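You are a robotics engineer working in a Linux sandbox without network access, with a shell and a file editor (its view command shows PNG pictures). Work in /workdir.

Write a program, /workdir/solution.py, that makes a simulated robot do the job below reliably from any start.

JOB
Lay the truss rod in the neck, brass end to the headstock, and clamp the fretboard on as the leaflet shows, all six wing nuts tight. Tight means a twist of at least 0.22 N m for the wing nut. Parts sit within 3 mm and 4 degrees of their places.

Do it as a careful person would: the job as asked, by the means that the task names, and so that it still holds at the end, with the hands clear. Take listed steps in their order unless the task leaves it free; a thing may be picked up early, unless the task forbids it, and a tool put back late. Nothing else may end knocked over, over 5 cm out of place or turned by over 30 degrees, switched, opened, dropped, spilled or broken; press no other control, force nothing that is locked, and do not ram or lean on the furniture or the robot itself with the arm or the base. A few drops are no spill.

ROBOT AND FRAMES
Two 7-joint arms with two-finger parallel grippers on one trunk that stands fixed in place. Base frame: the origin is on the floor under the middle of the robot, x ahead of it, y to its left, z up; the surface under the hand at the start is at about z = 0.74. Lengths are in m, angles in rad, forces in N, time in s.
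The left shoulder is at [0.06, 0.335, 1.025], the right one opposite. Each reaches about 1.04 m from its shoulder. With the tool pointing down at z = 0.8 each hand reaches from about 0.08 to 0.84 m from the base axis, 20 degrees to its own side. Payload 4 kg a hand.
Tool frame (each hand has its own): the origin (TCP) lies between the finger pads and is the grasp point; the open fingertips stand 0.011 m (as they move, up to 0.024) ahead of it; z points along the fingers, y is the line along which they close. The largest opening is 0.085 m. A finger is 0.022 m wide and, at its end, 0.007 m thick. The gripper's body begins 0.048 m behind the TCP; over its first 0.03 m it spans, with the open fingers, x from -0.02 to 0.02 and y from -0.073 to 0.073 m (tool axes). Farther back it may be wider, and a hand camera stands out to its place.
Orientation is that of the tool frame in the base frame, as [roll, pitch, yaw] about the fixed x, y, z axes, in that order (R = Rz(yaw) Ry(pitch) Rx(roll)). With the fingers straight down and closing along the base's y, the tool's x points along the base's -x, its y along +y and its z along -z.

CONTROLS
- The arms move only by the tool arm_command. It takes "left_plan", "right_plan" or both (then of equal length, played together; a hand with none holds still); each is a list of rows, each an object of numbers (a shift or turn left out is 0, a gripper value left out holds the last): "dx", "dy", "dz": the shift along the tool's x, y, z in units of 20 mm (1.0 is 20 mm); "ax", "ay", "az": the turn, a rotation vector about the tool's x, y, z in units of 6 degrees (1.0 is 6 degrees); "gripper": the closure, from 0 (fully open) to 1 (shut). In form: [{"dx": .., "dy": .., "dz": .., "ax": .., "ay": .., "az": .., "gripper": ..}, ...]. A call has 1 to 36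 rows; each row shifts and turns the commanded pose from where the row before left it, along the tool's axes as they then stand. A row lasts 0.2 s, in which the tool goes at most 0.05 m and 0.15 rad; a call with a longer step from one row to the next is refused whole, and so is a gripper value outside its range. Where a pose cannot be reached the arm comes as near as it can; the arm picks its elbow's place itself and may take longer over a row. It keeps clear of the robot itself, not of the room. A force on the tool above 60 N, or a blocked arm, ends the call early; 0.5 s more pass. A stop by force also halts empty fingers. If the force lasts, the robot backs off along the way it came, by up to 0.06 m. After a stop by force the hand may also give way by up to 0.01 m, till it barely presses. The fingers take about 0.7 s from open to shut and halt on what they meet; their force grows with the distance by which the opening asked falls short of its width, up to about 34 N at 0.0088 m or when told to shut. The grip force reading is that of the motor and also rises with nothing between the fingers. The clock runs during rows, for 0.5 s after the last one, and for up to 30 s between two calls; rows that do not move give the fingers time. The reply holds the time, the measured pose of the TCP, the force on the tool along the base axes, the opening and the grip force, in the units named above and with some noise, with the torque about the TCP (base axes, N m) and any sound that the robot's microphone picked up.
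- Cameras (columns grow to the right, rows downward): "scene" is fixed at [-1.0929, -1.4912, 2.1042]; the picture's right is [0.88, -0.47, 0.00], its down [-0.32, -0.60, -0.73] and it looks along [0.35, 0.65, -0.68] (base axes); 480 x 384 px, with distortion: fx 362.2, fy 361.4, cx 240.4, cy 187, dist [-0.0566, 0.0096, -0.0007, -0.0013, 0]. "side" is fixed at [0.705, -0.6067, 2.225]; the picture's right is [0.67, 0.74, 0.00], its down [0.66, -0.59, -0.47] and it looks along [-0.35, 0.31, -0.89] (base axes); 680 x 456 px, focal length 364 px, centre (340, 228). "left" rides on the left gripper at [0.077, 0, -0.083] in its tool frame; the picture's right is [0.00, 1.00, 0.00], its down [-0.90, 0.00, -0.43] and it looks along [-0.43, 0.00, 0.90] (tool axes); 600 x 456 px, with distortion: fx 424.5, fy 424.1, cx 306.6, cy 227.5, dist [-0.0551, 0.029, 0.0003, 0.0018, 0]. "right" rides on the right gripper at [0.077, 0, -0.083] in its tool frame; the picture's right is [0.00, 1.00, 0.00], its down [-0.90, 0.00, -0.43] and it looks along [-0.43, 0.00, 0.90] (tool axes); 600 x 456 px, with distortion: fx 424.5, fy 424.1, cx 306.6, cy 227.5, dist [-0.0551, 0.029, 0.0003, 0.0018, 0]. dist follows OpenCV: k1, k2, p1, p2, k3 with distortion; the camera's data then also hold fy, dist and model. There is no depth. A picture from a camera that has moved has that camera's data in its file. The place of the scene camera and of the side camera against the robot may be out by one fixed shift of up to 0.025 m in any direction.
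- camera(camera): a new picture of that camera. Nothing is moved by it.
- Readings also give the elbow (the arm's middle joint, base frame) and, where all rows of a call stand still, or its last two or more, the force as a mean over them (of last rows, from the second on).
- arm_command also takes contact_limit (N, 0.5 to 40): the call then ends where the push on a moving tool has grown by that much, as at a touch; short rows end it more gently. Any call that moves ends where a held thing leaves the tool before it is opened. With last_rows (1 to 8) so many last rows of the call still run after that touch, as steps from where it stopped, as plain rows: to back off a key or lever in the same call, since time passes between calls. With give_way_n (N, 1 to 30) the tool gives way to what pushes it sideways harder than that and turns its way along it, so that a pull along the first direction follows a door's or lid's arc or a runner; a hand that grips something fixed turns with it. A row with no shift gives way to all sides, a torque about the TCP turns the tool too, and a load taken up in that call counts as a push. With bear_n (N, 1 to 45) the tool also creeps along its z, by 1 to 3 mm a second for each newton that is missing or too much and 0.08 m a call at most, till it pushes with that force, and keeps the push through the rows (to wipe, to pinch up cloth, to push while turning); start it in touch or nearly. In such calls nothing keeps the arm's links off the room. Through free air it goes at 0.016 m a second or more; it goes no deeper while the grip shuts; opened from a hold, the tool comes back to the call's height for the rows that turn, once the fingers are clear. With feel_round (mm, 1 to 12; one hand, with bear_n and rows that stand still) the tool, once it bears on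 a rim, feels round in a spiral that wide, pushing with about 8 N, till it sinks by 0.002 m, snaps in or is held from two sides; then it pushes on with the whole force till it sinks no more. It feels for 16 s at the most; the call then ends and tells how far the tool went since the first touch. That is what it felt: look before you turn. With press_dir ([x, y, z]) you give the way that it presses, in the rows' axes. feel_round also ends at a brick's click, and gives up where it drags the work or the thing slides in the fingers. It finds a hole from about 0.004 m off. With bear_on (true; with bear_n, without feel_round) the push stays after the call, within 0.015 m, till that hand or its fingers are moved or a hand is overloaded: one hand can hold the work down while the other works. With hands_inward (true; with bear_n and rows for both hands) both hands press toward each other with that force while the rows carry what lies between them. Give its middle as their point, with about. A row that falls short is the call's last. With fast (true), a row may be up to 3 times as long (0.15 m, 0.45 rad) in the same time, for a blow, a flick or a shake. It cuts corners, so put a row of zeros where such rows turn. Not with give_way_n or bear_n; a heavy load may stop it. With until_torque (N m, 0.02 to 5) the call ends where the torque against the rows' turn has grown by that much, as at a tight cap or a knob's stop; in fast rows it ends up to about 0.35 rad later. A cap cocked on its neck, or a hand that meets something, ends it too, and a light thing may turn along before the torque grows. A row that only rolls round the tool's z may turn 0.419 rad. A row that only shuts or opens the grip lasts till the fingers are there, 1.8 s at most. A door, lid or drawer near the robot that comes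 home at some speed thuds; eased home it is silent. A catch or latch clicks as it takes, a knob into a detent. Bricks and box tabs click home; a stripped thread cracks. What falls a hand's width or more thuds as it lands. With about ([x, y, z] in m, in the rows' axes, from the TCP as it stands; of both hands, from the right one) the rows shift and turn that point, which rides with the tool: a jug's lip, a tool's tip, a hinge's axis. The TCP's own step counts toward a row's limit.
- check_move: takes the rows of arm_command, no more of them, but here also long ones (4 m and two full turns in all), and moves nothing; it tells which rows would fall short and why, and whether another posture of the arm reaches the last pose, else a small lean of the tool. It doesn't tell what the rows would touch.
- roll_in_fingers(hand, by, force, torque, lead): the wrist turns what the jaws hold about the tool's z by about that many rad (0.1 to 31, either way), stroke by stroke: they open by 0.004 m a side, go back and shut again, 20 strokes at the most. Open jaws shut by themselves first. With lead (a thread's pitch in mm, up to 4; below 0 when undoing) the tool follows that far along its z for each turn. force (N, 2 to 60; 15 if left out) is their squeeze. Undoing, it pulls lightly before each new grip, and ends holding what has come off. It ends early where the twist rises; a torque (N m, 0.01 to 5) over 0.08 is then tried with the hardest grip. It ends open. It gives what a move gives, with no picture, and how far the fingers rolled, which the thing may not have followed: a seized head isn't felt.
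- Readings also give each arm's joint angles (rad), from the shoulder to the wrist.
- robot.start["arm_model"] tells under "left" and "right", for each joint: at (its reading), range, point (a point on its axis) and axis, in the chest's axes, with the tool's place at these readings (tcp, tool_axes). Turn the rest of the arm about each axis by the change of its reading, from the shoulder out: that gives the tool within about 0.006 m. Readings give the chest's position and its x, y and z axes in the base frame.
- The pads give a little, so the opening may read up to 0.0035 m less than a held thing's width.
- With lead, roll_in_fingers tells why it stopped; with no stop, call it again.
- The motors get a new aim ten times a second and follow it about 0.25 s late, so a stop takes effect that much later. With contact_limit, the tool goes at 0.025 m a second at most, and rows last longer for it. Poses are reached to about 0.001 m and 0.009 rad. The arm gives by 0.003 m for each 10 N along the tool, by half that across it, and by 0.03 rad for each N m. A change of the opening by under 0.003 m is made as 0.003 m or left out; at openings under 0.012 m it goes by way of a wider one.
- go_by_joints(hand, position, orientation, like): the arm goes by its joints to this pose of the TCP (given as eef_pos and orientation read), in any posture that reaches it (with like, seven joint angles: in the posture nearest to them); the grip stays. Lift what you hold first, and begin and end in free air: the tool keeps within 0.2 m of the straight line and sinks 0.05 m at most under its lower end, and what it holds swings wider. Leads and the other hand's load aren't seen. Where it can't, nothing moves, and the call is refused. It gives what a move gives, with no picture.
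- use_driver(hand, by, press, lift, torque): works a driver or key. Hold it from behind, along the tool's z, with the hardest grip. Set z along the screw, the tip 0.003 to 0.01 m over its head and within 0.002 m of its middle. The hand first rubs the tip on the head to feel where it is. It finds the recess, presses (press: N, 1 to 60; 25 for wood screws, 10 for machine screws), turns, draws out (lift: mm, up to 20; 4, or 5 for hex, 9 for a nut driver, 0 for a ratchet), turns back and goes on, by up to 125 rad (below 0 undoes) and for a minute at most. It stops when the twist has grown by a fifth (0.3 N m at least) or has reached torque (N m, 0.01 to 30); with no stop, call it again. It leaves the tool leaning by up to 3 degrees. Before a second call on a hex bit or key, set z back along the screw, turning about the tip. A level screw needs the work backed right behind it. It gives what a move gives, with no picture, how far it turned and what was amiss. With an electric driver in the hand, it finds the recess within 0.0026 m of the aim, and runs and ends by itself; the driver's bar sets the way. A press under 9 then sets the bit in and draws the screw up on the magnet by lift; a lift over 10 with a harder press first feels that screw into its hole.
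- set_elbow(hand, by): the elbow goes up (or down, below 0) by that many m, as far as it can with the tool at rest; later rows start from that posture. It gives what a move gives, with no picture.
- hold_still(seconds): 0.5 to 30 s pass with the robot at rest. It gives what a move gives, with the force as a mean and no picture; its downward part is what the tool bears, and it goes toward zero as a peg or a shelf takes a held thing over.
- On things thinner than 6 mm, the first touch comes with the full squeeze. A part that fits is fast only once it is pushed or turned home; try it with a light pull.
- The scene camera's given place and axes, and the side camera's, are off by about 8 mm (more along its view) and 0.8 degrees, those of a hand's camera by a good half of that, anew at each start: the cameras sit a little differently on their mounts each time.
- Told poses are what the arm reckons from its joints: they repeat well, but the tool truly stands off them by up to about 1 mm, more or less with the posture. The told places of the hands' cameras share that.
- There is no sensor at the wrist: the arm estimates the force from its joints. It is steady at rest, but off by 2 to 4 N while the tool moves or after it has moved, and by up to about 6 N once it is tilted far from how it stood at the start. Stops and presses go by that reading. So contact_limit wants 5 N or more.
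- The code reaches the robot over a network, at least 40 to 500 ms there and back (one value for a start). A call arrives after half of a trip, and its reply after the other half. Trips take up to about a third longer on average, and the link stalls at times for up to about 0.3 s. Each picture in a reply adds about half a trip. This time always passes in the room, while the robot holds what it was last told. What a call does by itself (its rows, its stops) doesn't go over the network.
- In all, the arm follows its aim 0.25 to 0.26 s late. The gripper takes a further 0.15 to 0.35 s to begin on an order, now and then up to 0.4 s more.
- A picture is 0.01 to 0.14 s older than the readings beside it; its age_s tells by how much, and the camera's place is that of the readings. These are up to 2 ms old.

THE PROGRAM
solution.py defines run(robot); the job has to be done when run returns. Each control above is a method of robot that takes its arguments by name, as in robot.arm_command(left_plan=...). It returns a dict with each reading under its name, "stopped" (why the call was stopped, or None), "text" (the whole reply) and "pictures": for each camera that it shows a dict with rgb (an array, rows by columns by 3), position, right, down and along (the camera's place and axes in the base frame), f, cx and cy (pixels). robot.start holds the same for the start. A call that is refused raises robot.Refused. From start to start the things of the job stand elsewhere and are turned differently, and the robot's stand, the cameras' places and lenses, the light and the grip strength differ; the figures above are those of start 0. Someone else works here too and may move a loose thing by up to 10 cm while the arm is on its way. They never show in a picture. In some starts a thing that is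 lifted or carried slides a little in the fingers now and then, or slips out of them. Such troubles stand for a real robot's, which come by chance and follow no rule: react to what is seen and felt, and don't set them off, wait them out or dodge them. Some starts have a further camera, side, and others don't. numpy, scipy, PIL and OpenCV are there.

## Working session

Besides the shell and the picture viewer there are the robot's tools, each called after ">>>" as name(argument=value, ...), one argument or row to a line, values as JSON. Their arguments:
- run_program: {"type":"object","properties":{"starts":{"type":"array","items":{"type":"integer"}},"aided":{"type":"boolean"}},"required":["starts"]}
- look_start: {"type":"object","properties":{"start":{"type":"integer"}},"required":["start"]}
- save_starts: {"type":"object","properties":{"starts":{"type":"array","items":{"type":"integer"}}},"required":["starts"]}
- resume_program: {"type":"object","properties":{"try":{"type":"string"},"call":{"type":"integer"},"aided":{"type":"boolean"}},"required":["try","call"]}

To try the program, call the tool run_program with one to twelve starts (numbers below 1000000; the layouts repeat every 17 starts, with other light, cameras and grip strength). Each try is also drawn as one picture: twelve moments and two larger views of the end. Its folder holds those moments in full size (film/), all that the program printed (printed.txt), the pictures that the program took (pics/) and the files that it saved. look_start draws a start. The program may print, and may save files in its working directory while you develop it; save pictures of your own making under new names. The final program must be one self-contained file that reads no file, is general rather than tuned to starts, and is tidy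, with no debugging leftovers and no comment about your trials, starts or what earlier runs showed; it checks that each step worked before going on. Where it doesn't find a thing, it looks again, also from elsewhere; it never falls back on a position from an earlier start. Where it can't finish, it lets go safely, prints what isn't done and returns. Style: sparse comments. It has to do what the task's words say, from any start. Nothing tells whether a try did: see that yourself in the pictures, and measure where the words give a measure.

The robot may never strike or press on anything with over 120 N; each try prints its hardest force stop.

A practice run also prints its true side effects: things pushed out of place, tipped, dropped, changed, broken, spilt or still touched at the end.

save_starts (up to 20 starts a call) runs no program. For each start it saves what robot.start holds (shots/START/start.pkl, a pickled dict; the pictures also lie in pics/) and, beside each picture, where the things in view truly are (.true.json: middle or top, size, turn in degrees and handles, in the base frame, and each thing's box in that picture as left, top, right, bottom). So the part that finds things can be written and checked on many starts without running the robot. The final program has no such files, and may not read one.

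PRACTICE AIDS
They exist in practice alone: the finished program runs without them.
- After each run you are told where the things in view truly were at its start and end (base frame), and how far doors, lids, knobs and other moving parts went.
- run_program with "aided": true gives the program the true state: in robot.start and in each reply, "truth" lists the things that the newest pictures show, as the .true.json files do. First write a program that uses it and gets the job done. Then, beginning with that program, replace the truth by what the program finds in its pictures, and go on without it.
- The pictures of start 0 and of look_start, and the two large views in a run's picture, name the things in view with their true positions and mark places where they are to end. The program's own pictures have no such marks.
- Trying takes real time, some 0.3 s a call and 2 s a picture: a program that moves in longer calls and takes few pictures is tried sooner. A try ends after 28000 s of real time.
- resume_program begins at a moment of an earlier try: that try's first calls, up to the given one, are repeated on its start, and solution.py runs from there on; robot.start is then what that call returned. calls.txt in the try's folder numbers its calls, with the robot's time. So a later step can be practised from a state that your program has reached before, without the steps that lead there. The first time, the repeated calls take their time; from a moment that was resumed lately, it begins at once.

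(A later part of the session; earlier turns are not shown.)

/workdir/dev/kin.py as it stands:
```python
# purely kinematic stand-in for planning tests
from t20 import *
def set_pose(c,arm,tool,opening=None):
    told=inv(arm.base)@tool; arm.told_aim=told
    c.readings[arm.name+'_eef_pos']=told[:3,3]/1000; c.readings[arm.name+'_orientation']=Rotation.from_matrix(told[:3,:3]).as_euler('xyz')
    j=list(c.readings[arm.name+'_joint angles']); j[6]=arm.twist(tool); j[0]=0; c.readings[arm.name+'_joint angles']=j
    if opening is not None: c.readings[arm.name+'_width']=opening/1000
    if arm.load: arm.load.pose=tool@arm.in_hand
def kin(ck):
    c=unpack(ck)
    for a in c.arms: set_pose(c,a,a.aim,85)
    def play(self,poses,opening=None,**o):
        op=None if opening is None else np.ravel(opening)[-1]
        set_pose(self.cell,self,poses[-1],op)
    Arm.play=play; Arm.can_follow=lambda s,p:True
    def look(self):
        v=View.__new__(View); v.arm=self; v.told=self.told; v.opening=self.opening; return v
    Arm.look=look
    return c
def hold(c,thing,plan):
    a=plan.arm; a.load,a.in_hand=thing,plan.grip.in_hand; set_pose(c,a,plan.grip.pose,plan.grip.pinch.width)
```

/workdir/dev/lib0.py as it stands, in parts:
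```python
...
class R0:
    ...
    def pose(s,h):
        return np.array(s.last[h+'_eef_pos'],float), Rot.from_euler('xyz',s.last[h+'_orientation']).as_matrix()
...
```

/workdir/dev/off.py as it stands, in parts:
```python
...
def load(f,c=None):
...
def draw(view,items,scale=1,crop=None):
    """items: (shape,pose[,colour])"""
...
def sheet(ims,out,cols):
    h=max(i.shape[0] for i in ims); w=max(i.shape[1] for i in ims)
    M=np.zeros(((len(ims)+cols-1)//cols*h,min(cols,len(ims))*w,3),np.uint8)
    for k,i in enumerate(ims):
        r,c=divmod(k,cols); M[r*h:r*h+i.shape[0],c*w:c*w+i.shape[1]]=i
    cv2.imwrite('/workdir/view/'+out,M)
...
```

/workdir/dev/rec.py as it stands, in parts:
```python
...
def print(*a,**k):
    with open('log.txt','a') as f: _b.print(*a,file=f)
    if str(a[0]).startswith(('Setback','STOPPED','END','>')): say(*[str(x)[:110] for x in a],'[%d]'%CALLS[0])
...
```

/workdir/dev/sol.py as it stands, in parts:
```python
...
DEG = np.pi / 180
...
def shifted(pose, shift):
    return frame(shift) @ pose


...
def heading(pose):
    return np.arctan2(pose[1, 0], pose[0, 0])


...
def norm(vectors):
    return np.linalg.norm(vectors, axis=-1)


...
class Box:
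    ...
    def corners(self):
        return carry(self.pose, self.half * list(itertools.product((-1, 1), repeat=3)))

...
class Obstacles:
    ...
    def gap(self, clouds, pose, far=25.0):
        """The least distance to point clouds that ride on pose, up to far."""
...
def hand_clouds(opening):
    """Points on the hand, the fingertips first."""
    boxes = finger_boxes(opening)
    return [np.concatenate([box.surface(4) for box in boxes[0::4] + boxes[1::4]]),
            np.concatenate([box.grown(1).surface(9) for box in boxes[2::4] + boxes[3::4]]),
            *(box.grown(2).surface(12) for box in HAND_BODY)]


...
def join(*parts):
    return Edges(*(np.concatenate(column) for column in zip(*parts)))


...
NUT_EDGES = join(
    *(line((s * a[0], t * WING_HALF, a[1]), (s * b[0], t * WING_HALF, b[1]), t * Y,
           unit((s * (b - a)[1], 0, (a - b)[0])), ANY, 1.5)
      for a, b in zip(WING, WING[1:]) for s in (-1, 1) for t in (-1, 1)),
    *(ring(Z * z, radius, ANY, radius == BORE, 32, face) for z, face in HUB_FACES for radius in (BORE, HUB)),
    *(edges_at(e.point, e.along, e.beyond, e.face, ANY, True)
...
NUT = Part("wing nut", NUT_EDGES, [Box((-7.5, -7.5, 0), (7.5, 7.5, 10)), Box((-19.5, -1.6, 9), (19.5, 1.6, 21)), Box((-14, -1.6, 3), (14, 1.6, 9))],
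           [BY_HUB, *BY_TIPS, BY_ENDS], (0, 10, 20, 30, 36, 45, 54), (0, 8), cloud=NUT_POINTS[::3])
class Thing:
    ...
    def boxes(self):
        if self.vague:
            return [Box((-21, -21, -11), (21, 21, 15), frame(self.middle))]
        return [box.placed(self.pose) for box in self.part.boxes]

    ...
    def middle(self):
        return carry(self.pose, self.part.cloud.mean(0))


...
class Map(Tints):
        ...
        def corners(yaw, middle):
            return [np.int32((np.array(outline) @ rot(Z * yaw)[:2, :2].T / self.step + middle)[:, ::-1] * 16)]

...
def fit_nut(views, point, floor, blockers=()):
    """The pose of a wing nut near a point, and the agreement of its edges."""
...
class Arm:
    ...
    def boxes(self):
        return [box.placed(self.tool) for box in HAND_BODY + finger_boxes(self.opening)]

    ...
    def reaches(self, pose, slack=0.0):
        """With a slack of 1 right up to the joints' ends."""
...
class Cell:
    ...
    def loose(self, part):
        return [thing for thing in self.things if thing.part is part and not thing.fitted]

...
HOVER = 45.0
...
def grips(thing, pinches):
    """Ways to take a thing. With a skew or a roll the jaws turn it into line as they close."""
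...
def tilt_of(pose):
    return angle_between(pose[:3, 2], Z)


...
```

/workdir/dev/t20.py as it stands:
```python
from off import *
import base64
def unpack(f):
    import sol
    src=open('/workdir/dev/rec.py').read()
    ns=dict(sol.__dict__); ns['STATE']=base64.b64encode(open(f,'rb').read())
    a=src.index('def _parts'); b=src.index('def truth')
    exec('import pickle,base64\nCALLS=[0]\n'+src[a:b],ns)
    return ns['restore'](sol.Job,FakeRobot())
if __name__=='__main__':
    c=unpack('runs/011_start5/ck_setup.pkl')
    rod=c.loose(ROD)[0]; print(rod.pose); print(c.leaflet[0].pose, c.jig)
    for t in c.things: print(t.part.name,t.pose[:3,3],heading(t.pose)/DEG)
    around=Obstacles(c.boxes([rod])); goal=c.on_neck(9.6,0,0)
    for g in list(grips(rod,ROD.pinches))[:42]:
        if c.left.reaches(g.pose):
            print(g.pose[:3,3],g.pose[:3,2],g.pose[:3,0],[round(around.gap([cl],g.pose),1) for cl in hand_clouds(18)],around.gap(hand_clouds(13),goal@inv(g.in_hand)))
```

View /workdir/view/a.png

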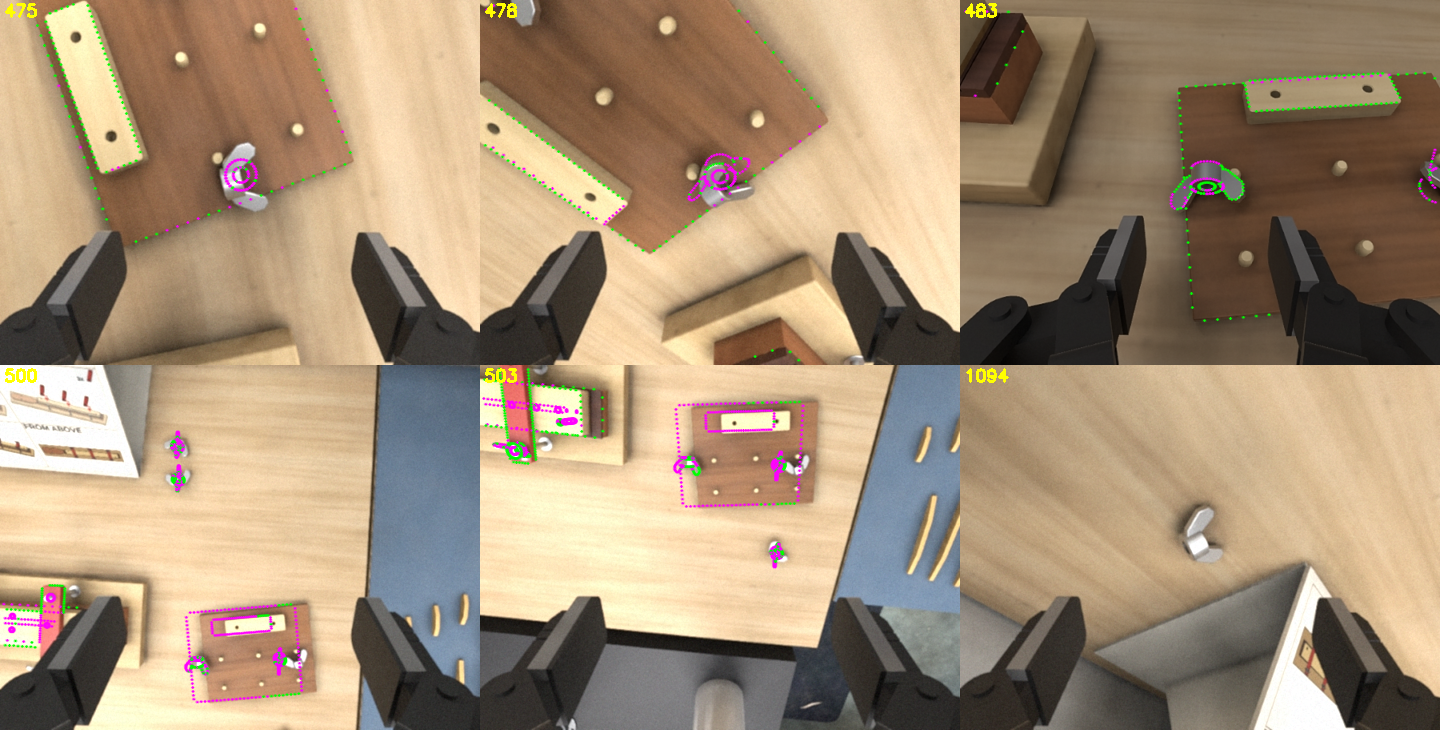

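```bash
cd /workdir && cat > dev/t36.py <<'EOF'
from kin import *
from collections import Counter
import os
def state(run,call):
    run=glob.glob('runs/'+run+'*')[0]
    cks=[f for f in sorted(glob.glob(run+'/ck_*.pkl')) if pickle.load(open(f,'rb'))['calls']<=call]
    c=kin(cks[-1]); fs=[f for f in sorted(glob.glob(run+'/v*.pkl')) if int(f[-8:-4])<=call]
    vs=[load(f,c)[1][0] for f in fs[-2:]]; d=pickle.load(open(fs[-1],'rb'))
    P={p.name:p for p in sol.__dict__.values() if isinstance(p,Part)}
    c.things=[]
    for n,p,f in d['things']:
        t=Thing(P[n],p,n=='wing nut' and not f and np.allclose(p[:3,:3],np.eye(3))); t.fitted=f; c.things.append(t)
    return c,vs
def names(c,thing):
    n=['bench']+['leaflet']*len(c.leaflet)+['jig']*10+['rest']*3
    for t in c.things:
        if t is not thing: n+=[t.part.name.split()[-1]]*len(t.boxes)
    return n+['self']*len(thing.boxes)
def why(c,thing,goals):
    others=c.boxes([thing]); around,with_it=Obstacles(others),Obstacles(others+thing.boxes); R=Counter(); N=names(c,thing)
    for g in grips(thing,thing.part.pinches):
        for arm in c.arms:
            w='%.0f '%g.pinch.width
            if not arm.reaches(g.pose): R[w+'reach']+=1; continue
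            wide,shut=hand_clouds(round(g.opening)),hand_clouds(round(g.pinch.width))
            if around.gap(shut,g.pose,1)<.9 or with_it.gap(wide,g.pose,1)<.9:
                k={N[i]+str(j) for i,b in enumerate(others+thing.boxes) for j in range(len(wide)) if min(Obstacles([b]).gap(wide[j:j+1],g.pose,1),Obstacles([b]).gap(shut[j:j+1],g.pose,1) if i<len(others) else 1)<.9}
                R[w+'hit '+','.join(sorted(k))]+=1; continue
            ways=[w for w in (-g.pose[:3,2]*HOVER,Z*HOVER) if arm.reaches(shifted(g.pose,w),.6)]
            if not ways: R[w+'hover reach']+=1; continue
            if not [w for w in ways if all(with_it.gap(wide,shifted(g.pose,w*k/8),2)>min(.9*k,1.9) for k in range(1,9))]: R[w+'way hit']+=1; continue
            R[w+'ok']+=1
    return dict(R.most_common(10))
def nut_at(c,vs,xy):
    t=min(c.loose(NUT),key=lambda t:norm(t.middle[:2]-xy)); t.pose,sh=fit_nut(vs,t.middle,c.level,c.leaflet); t.vague=False
    return t,sh
if __name__=='__main__':
  ims=[]
  for run,call,xy in (('042_start18',1113,(921,-142)),('042_start20',1094,(825,-185)),('042_start20',1070,(517,-390)),('042_start25',987,(807,-65)),('042_start26',955,(572,-482)),('042_start26',919,(488,-369)),('042_start28',998,(885,-150)),('042_start18',401,(754,-60))):
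    c,vs=state(run,call); t,sh=nut_at(c,vs,xy)
    print(run,t.middle.round(),'share %.2f yaw %.0f tilt %.0f roll %.0f'%(sh,heading(t.pose)/DEG,tilt_of(t.pose)/DEG,np.arcsin(t.pose[2,0])/DEG),'leaflet',c.leaflet[0].corners()[:,0].min().round(),why(c,t,None))
    ims.append(draw(vs[0],[(NUT_EDGES,t.pose)],1.5,(t.middle,120)))
  sheet(ims,'a.png',4)
EOF
python3 dev/t36.py
```

```text
042_start18 [ 921. -142.  748.] share 0.76 yaw -77 tilt 90 roll 4 leaflet 795.0 {'18 reach': 636, '39 reach': 116, '39 hit leaflet1': 4, '39 hit bench0,leaflet1,leaflet2,leaflet3,leaflet4': 2, '39 hit bench0,leaflet1,leaflet3,leaflet4': 1, '39 hit bench0,leaflet1': 1}
042_start20 [ 826. -186.  747.] share 0.81 yaw -115 tilt 120 roll -0 leaflet 785.0 {'39 reach': 97, '18 reach': 42, '39 hit bench0,leaflet1': 8, '39 hit bench0,leaflet1,leaflet2': 8, '39 hit bench0,bench3,leaflet1': 3, '18 hit bench0': 3, '18 hit bench0,leaflet3': 3}
042_start20 [ 516. -389.  757.] share 0.73 yaw 114 tilt 90 roll 19 leaflet 785.0 {'18 hit board0': 323, '18 reach': 268, '38 reach': 134, '38 ok': 32, '38 hit board0': 26, '18 hit bench3,board0,board3': 24, '18 hit bench3,board0': 17, '38 hit bench3,board0': 8, '18 hit board0,board3': 4}
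042_start25 [808. -66. 748.] share 0.85 yaw 155 tilt 120 roll 1 leaflet 789.0 {'39 reach': 100, '18 reach': 48, '39 hit bench0': 6, '39 hit bench0,bench3': 2}
042_start26 [ 573. -481.  757.] share 0.85 yaw -62 tilt 90 roll -18 leaflet 786.0 {'18 reach': 342, '18 hit board0': 258, '38 reach': 102, '38 hit board0': 63, '38 hit bench3,board0': 11, '18 hit bench3,board0,board3,jig3,nut3': 7, '18 hit bench3,board0,fretboard3,jig3,nut3': 5, '18 hit bench3,board0': 4, '18 hit bench3,board0,jig3,nut3': 4, '18 hit board0,jig3,nut3': 4}
042_start26 [ 488. -369.  748.] share 0.81 yaw -170 tilt 120 roll -1 leaflet 786.0 {'39 reach': 40, '18 reach': 34, '39 hit bench0,jig0,nut0': 26, '18 hit bench0,board0,jig0,nut0': 12, '39 hit bench0,caul1,fretboard1,jig0,nut0': 4, '39 hit bar4,bench0,caul1,fretboard1,jig0,jig1,jig4,nut0,nut4': 4, '39 hit bench0,fretboard1,jig0,jig1,nut0': 3, '39 hit bench0,bench3,board3,jig0,nut0': 2, '39 hit bench0,caul1,fretboard1,jig0,jig1,nut0': 2, '39 hit bench0,caul1,fretboard1,jig0,jig1,nut0,nut4': 2}
042_start28 [ 886. -151.  749.] share 0.68 yaw -139 tilt 90 roll -3 leaflet 792.0 {'18 reach': 574, '39 reach': 120, '18 hit bench3,leaflet0,leaflet1': 5, '18 hit leaflet0,leaflet1': 5, '18 hit bench0,leaflet0,leaflet1,leaflet2,leaflet3': 5, '18 hit bench0,bench3,leaflet0': 4, '18 hit bench0,leaflet0,leaflet1,leaflet2': 4, '18 hit bench0,leaflet0,leaflet1': 4, '18 hit bench0,leaflet0,leaflet1,leaflet2,leaflet3,leaflet4': 4, '18 hit leaflet0,leaflet1,leaflet2,leaflet3': 4}
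042_start18 [754. -60. 748.] share 0.79 yaw 70 tilt 119 roll -0 leaflet 795.0 {'39 reach': 85, '18 reach': 48, '39 hit bench0': 14, '39 hit bar4,bench0,jig4': 6, '39 hit bench0,leaflet3': 4, '39 hit bar4,bench0,bench3,jig3,jig4': 3, '39 hit bar3,bench0,jig3': 2, '39 hit bar3,bench0': 2}
```

View /workdir/view/a.png

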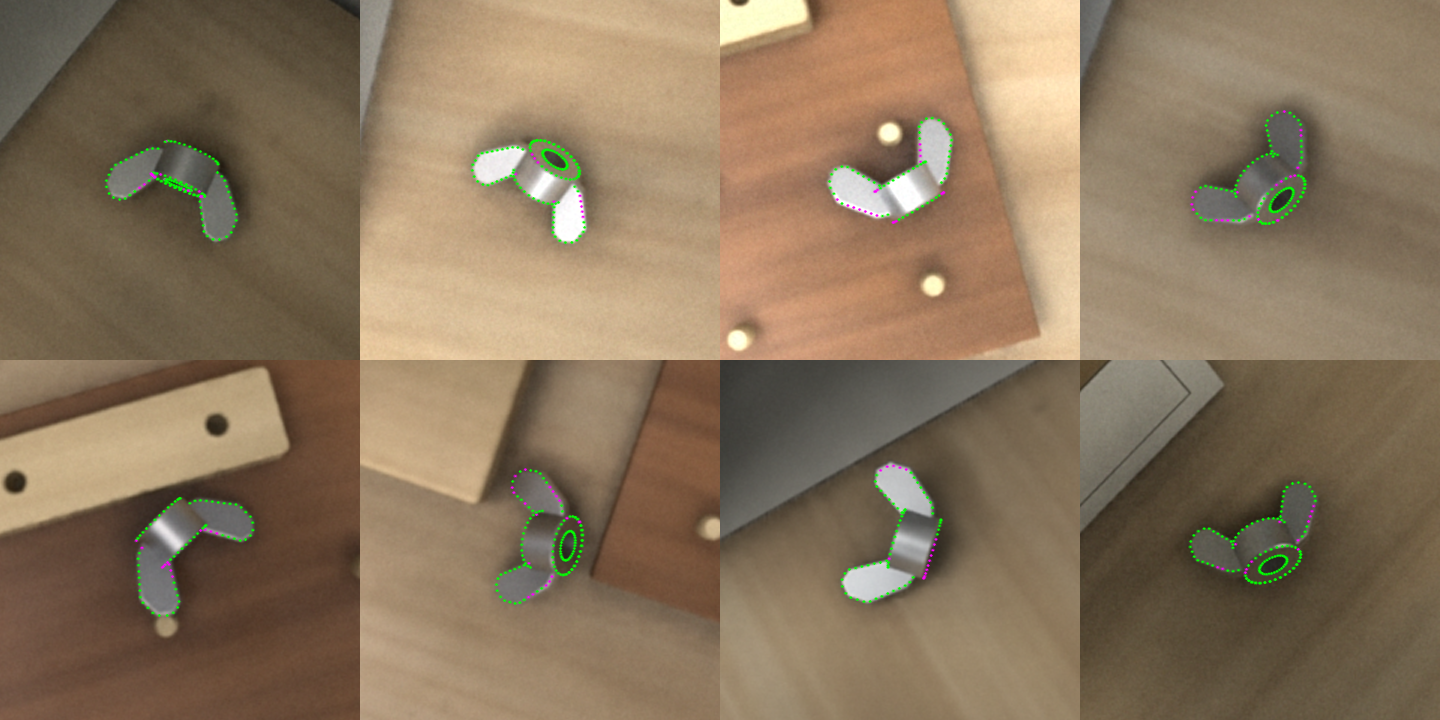

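```bash
cd /workdir && wc -l src/*.py && cat src/a_geometry.py src/c_parts.py
```

```text
  170 src/a_geometry.py
  262 src/b_views.py
  155 src/c_parts.py
  272 src/d_find.py
  224 src/e_arm.py
  243 src/f_cell.py
  252 src/g_handle.py
  224 src/h_job.py
 1802 total
"""Lay a truss rod in a guitar neck and clamp the fretboard on. Lengths are in mm, angles in rad."""
import contextlib
import functools
import itertools
from collections import namedtuple

import cv2
import numpy as np
from scipy import ndimage
from scipy.spatial.transform import Rotation

X, Y, Z = np.eye(3)
DEG = np.pi / 180
DOWN = np.diag([-1.0, 1.0, -1.0])


class Trouble(Exception):
    """A step did not work."""


# ---------------------------------------------------------------- geometry

def rot(vector):
    return Rotation.from_rotvec(np.asarray(vector, float)).as_matrix()


def rotvec(matrix):
    return Rotation.from_matrix(matrix[:3, :3]).as_rotvec()


def frame(position=(0, 0, 0), axes=np.eye(3)):
    pose = np.eye(4)
    pose[:3, :3], pose[:3, 3] = axes, position
    return pose


def flat(x, y, z, yaw):
    return frame((x, y, z), rot(Z * yaw))


def inv(pose):
    return frame(-pose[:3, :3].T @ pose[:3, 3], pose[:3, :3].T)


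def carry(pose, points):
    return np.asarray(points, float) @ pose[:3, :3].T + pose[:3, 3]


def shifted(pose, shift):
    return frame(shift) @ pose


def nudged(pose, change):
    """The pose shifted and turned about its own origin, along the axes that it is given in."""
    return frame(pose[:3, 3] + change[:3], rot(change[3:]) @ pose[:3, :3])


def difference(pose, other):
    """The change by which other has to be nudged to become pose."""
    return np.r_[pose[:3, 3] - other[:3, 3], rotvec(pose[:3, :3] @ other[:3, :3].T)]


def heading(pose):
    return np.arctan2(pose[1, 0], pose[0, 0])


def wrap(angle, period=2 * np.pi):
    return (angle + period / 2) % period - period / 2


def norm(vectors):
    return np.linalg.norm(vectors, axis=-1)


def unit(vectors):
    vectors = np.asarray(vectors, float)
    return vectors / np.maximum(norm(vectors), 1e-9)[..., None]


def angle_between(a, b):
    return np.arccos(np.clip(unit(a) @ unit(b), -1, 1))


def swing(a, b):
    """The least rotation that takes direction a to direction b."""
    return rot(unit(np.cross(a, b)) * angle_between(a, b))


class Box:
    def __init__(self, low, high, pose=np.eye(4)):
        low, high = np.minimum(low, high), np.maximum(low, high)
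        self.half = (high - low) / 2
        self.pose = pose @ frame((low + high) / 2)

    def placed(self, pose):
        return Box(-self.half, self.half, pose @ self.pose)

    def distance(self, points):
        gap = np.abs(carry(inv(self.pose), points)) - self.half
        return norm(np.maximum(gap, 0)) + np.minimum(gap.max(-1), 0)

    def grown(self, margin):
        return Box(-self.half - margin, self.half + margin, self.pose)

    def corners(self):
        return carry(self.pose, self.half * list(itertools.product((-1, 1), repeat=3)))

    def surface(self, step):
        ticks = [np.linspace(-h, h, int(2 * h / step) + 2) for h in self.half]
        grid = np.stack(np.meshgrid(*ticks), -1).reshape(-1, 3)
        return carry(self.pose, grid[(np.abs(grid) >= self.half - 1e-6).any(1)])

    def hides(self, eye, points, margin=0.0):
        to_box = inv(self.pose)
        start = carry(to_box, eye)
        way = carry(to_box, points) - start
        way[np.abs(way) < 1e-9] = 1e-9
        a, b = (-self.half - margin - start) / way, (self.half + margin - start) / way
        enter, leave = np.minimum(a, b).max(1), np.maximum(a, b).min(1)
        return (enter < leave) & (enter < 1) & (leave > 0)


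class Obstacles:
    def __init__(self, boxes):
        self.boxes = boxes
        self.poses = np.array([inv(box.pose)[:3] for box in boxes])
        self.halves = np.array([box.half for box in boxes])

    def distances(self, points, chosen=slice(None)):
        local = self.poses[chosen, :, :3] @ points.T + self.poses[chosen, :, 3:]
        gap = np.abs(local) - self.halves[chosen, :, None]
        return np.linalg.norm(np.maximum(gap, 0), axis=1) + np.minimum(gap.max(1), 0)

    def gap(self, clouds, pose, far=25.0):
        """The least distance to point clouds that ride on pose, up to far."""
        for cloud in clouds:
            points = carry(pose, cloud)
            middle = points.mean(0, keepdims=True)
            near = self.distances(middle)[:, 0] < norm(points - middle).max() + far
            far = min(far, self.distances(points, near).min(initial=far))
        return far


def fingertip(opening):
    """How far the fingertips stand ahead of the TCP."""
    return 24 - 0.93 * (57.15 - np.sqrt(57.15 ** 2 - (opening / 2 - 5) ** 2))


def finger_boxes(opening):
    tip, side = fingertip(opening), opening / 2
    boxes = []
    for s in (-1, 1):
        boxes += [Box((-11, s * side, tip - 38), (11, s * (side + 7), tip)),
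                  Box((-8, s * (side + 6), tip - 42), (8, s * (side + 14), tip - 12)),
                  Box((-14, s * side, tip - 56), (14, s * (side + 22), tip - 40)),
                  Box((-20, s * side, tip - 85), (20, s * (side + 36), tip - 54))]
    return boxes


HAND_BODY = [Box((-22, -48, -80), (22, 48, -48)), Box((30, -28, -125), (108, 28, -68)),
             Box((-42, -48, -220), (42, 48, -76)), Box((-50, -50, -360), (50, 50, -220))]


@functools.lru_cache(None)
def hand_clouds(opening):
    """Points on the hand, the fingertips first."""
    boxes = finger_boxes(opening)
    return [np.concatenate([box.surface(4) for box in boxes[0::4] + boxes[1::4]]),
            np.concatenate([box.grown(1).surface(9) for box in boxes[2::4] + boxes[3::4]]),
            *(box.grown(2).surface(12) for box in HAND_BODY)]


# ---------------------------------------------------------------- the parts
# A part's frame lies in the middle of its top face, with x along it (toward the headstock) and z up.

NECK_TOP = 47.5
PIN_HOLES = np.array([(-195.0, 12, 0), (195, -12, 0)])
CHANNEL = (-203.6, 222.8, 3.6)
PIN_TOP, BAR_TOP, STUD_TOP = 19.5, 42.0, 53.5
PITCH, LEAD_IN = 1.25, 3.6
STUDS = np.array([(x, y, STUD_TOP) for x in (-150, 0, 150) for y in (47, -47)], float)
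TAPER = [(-235, -28.3), (235, -21), (235, 21), (-235, 28.3)]

NECK = join(polygon(rectangle(*CHANNEL)[::-1], 0, DARKER, 5),
            *(line((x, -2.2, 0), (x, 2.2, 0), Z, X * s, DARKER, 1) for x, s in ((CHANNEL[0], 1), (CHANNEL[1], -1))),
            *(ring(hole, 2.8, DARKER, hole=True, count=24) for hole in PIN_HOLES),
            pick(*(lambda e: (e, e.point[:, 0] < 234))(polygon(TAPER, 0, LESS_RED, 8, outline=True))))

FINGERS = join(*(part for s in (-1, 1) for part in (
    line((11, s * 43.9, -24), (11, s * 43.9, 4), X, -s * Y, DARKER, 2),
    line((11, s * 49, -24), (11, s * 49, -3), X, s * Y, DARKER, 2),
    line((11, s * 44.8, -26.4), (11, s * 48.2, -26.4), X, -Z, DARKER, 0.7),
    line((10, s * 43.5, 8.7), (10, s * 48, 8.7), X, Z, -DARKER, 0.7),
    line((-5, s * 42.5, 10.8), (5, s * 42.5, 10.8), -s * Y, Z, -DARKER, 1.5),
    line((-11, s * 42.5, -18), (-11, s * 42.5, 4), -s * Y, -X, -DARKER, 2))))

JIG_BOXES = [Box((-256, -66, -NECK_TOP), (426, 66, -22)), Box((-235, -28, -22), (0, 28, 0)),
             Box((0, -24.6, -22), (235, 24.6, 0)), Box((235, -39, -22), (417, 39, 0))]
STUD_BOXES = [Box(stud - (4, 4, 76), stud + (4, 4, 0)) for stud in STUDS]
LEAFLET_BOX = Box((-216, -130, 0), (216, 3, 305), frame(axes=rot(X * 30 * DEG)))
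REST_BOXES = [Box((-152, -35, -23), (152, 35, -14)), *(Box((x - 7, -33, -14), (x + 7, 33, -6)) for x in (-130, 130))]


def block(corners, height, colour, step):
    """The outline of a prism."""
    return join(polygon(corners, 0, colour, step, outline=True), polygon(corners, -height, colour, step, -Z, True))


def rod_edges(eye):
    across = unit((eye + Z * 4.5) * (0, 1, 1))
    parts = []
    for out in (np.cross(X, across), np.cross(across, X)):
        rim = np.sign(out) * (0, 1, 2.5) + out * 2 - Z * 4.5
        parts.append(line(rim - X * 196, rim + X * 186, across, out, LESS_BLUE, 5))
    ends = ((-212.3, ANY, False), (-199.8, LESS_BLUE, False), (190.3, LESS_BLUE, False), (212.3, LESS_YELLOW, True))
    return join(*parts, *(line((x, -1.6, 0), (x, 1.6, 0), Z, X * np.sign(x), colour, 0.5, outline)
                          for x, colour, outline in ends))


def pin_edges(eye):
    ends = ((0, Z), (-30, -Z))
    return join(flanks(eye, -Z * 28.5, 27, 2.5, LESS_YELLOW, 1.0),
                *(ring(Z * z - face * depth, radius, LESS_YELLOW, face=face, outline=True)
                  for z, face in ends for depth, radius in ((0, 1.8), (1, 2.5))))


DOTS = [(x, 0) for x in (149.7, 89.6, 36.1, -11.6, -125.5, -155.6, -182.2)] + [(-73.5, 10), (-73.5, -10)]
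FRETBOARD_EDGES = join(block(TAPER, 6, ANY, 12), *(ring((x, y, 0), 3.1, DARKER) for x, y in DOTS),
                       *(ring(hole, 2.9, ANY, hole=True) for hole in PIN_HOLES))
CAUL_EDGES = join(polygon(rectangle(-220, 220, 25), 0, DARKER),
                  *(ring(hole, 3.2, DARKER, hole=True, count=24) for hole in PIN_HOLES))
BAR_EDGES = join(block(rectangle(-62, 62, 12.4), 11.5, LESS_RED, 3),
                 *(ring((x, 0, 0), 4.85, DARKER, hole=True, count=24) for x in (-47, 47)))
BOARD_EDGES = join(block(rectangle(-85, 85, 70), 9, LESS_RED, 6),
                   polygon([(-45, -60), (45, -60), (45, -36), (-45, -36)], 12, DARKER, 3))
BOARD_PINS = np.array([(-28.0, -48, 32), (28, -48, 32)])

# The wing nut's frame lies in the middle of its underside, with x along the wings.
WING = np.array([(8.5, 2.4), (11.5, 3.4), (19.3, 12.3), (19.3, 17.8), (16.3, 20.7), (12.6, 20.3), (6.6, 10)])
WING_HALF, HUB, BORE, HUB_TOP = 1.6, 8.3, 4.15, 10.0
HUB_FACES = ((0, -Z), (HUB_TOP, Z))
NUT_EDGES = join(
    *(line((s * a[0], t * WING_HALF, a[1]), (s * b[0], t * WING_HALF, b[1]), t * Y,
           unit((s * (b - a)[1], 0, (a - b)[0])), ANY, 1.5)
      for a, b in zip(WING, WING[1:]) for s in (-1, 1) for t in (-1, 1)),
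    *(ring(Z * z, radius, ANY, radius == BORE, 32, face) for z, face in HUB_FACES for radius in (BORE, HUB)),
    *(edges_at(e.point, e.along, e.beyond, e.face, ANY, True)
      for e in (ring(Z * z, HUB, ANY, False, 32, face) for z, face in HUB_FACES)))


def nut_surface(step=1.6):
    """Evenly spread points on a wing nut, and their normals."""
    spots = []
    for a, b in itertools.product(np.arange(-19.6, 21, step), repeat=2):
        if BORE < np.hypot(a, b) < HUB:
            spots += [(a, b, z, *face) for z, face in HUB_FACES]
        if cv2.pointPolygonTest(np.float32(WING), (abs(a), b), False) > 0 and (abs(a) > HUB or b > HUB_TOP):
            spots += [(a, s * WING_HALF, b, *(s * Y)) for s in (-1, 1)]
    for angle, z in itertools.product(np.arange(0, 2 * np.pi, step / HUB), np.arange(step / 2, HUB_TOP, step)):
        out = rot(Z * angle) @ X
        spots.append((*(out * HUB + Z * z), *out))
    for (a, b), s, y in itertools.product(zip(WING, WING[1:]), (-1, 1), (-step / 2, step / 2)):
        out = unit(b - a)[::-1] * (1, -1)
        spots += [(s * x, y, z, s * out[0], 0, out[1]) for x, z in np.linspace(a, b, round(norm(b - a) / step) + 1)[1:]]
    return np.hsplit(np.array(spots, np.float32), 2)


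NUT_POINTS, NUT_NORMALS = nut_surface()

# Where the jaws may take a part: the line along which they close, how far below it the fingertips may reach,
# by how many degrees the hand may be turned against that line, for the jaws to pull the part straight,
# how steep the line may be, and how much deeper the fingertips' corners go if they have to touch the floor.
Pinch = namedtuple("Pinch", "point axis width depths cost skews slope sink", defaults=(0, (0,), 0.6, 0))


def both_ways(degrees):
    return np.unique([degrees, np.negative(degrees)]) * DEG


class Part:
    def __init__(self, name, edges, boxes, pinches=(), leans=(0,), rolls=(0,), spare=12.0, cloud=None):
        self.name, self.edges, self.boxes, self.pinches, self.spare = name, edges, boxes, pinches, spare
        self.leans, self.rolls = both_ways(leans), both_ways(rolls)
        self.cloud = np.concatenate([box.surface(5) for box in boxes]) if cloud is None else cloud
        self.long = np.ptp(self.cloud[:, 0]) > 300

    def apart(self, pose, other):
        return norm(carry(pose, self.cloud) - carry(other, self.cloud)).max()


ROD = Part("truss rod", rod_edges, [Box((-212.5, -3, -9), (212.5, 3, 0))],
           [Pinch((x, 0, -4), Y, 6, (3.2, 2.3, 1.4), abs(x) / 40) for x in (0, -15, 15)], (0, 10), (0, 4, 8, 12))
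FRETBOARD = Part("fretboard", FRETBOARD_EDGES, [Box((-235, -27, -6), (0, 27, 0)), Box((0, -23.5, -6), (235, 23.5, 0))],
                 [Pinch((x, 0, -2), Y, 49.3 - 0.031 * x, (10, 7, 3), abs(x + 25) / 40) for x in (-25, 22)], (0, 10, 20), spare=10)
CAUL = Part("caul", CAUL_EDGES, [Box((-220, -25, -24), (220, 25, 0))],
            [Pinch((x, 0, -10), Y, 50, (12, 6)) for x in (-22, 22)], (0, 10, 20, 30), spare=10)
BAR = Part("clamp bar", BAR_EDGES, [Box((-62, -12.5, -12), (62, 12.5, 0))],
           [Pinch((x, 0, -3), Y, 25, (7.3, 6.3, 5), abs(x) / 40, (0, 15, 30, 45, 55)) for x in (0, -18, 18)], range(0, 51, 10), (0, 5))
PIN = Part("pin", pin_edges, [Box((-2.5, -2.5, -30), (2.5, 2.5, 0))],
           [*(Pinch((0, 0, -5), rot(Z * a * DEG) @ Y, 5, (10,)) for a in range(0, 180, 15)),
            *(Pinch((0, 0, z), Y, 5, (1.3,), sink=1.2) for z in (-4, -26))], range(0, 49, 8))
PIN_FLIP = frame(-Z * 30, rot(Y * np.pi))
BOARD = Part("nut board", BOARD_EDGES, [Box((-85, -70, -9), (85, 70, 0)), Box((-45, -60, 0), (45, -36, 12)),
                                        *(Box((x - 3, y - 3, 0), (x + 3, y + 3, 12)) for x in (-57.5, 0, 57.5) for y in (2, 46))])
BY_HUB = Pinch((0, 0, 7), Y, 17, (5.5, 4.5), 0, (0, 12))
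BY_TIPS = [Pinch((0, 0, 15), X, 39, (7.2, 5, 3), slope=0.18),
           *(Pinch((0, 0, 15.5), rot(Z * roll * DEG) @ X, 37.5, (7.1, 6.6), 0.3, slope=0.17, sink=1.2) for roll in (-20, 20))]
BY_ENDS = Pinch((0, 0, 10), Z, 18, (7.2, 5, 3), 0, (0, 12))
NUT = Part("wing nut", NUT_EDGES, [Box((-7.5, -7.5, 0), (7.5, 7.5, 10)), Box((-19.5, -1.6, 9), (19.5, 1.6, 21)), Box((-14, -1.6, 3), (14, 1.6, 9))],
           [BY_HUB, *BY_TIPS, BY_ENDS], (0, 10, 20, 30, 36, 45, 54), (0, 8), cloud=NUT_POINTS[::3])


class Thing:
    def __init__(self, part, pose, vague=False):
        self.part, self.pose, self.vague, self.fitted = part, pose, vague, False

    @property
    def boxes(self):
        if self.vague:
            return [Box((-21, -21, -11), (21, 21, 15), frame(self.middle))]
        return [box.placed(self.pose) for box in self.part.boxes]

    @property
    def middle(self):
        return carry(self.pose, self.part.cloud.mean(0))
```

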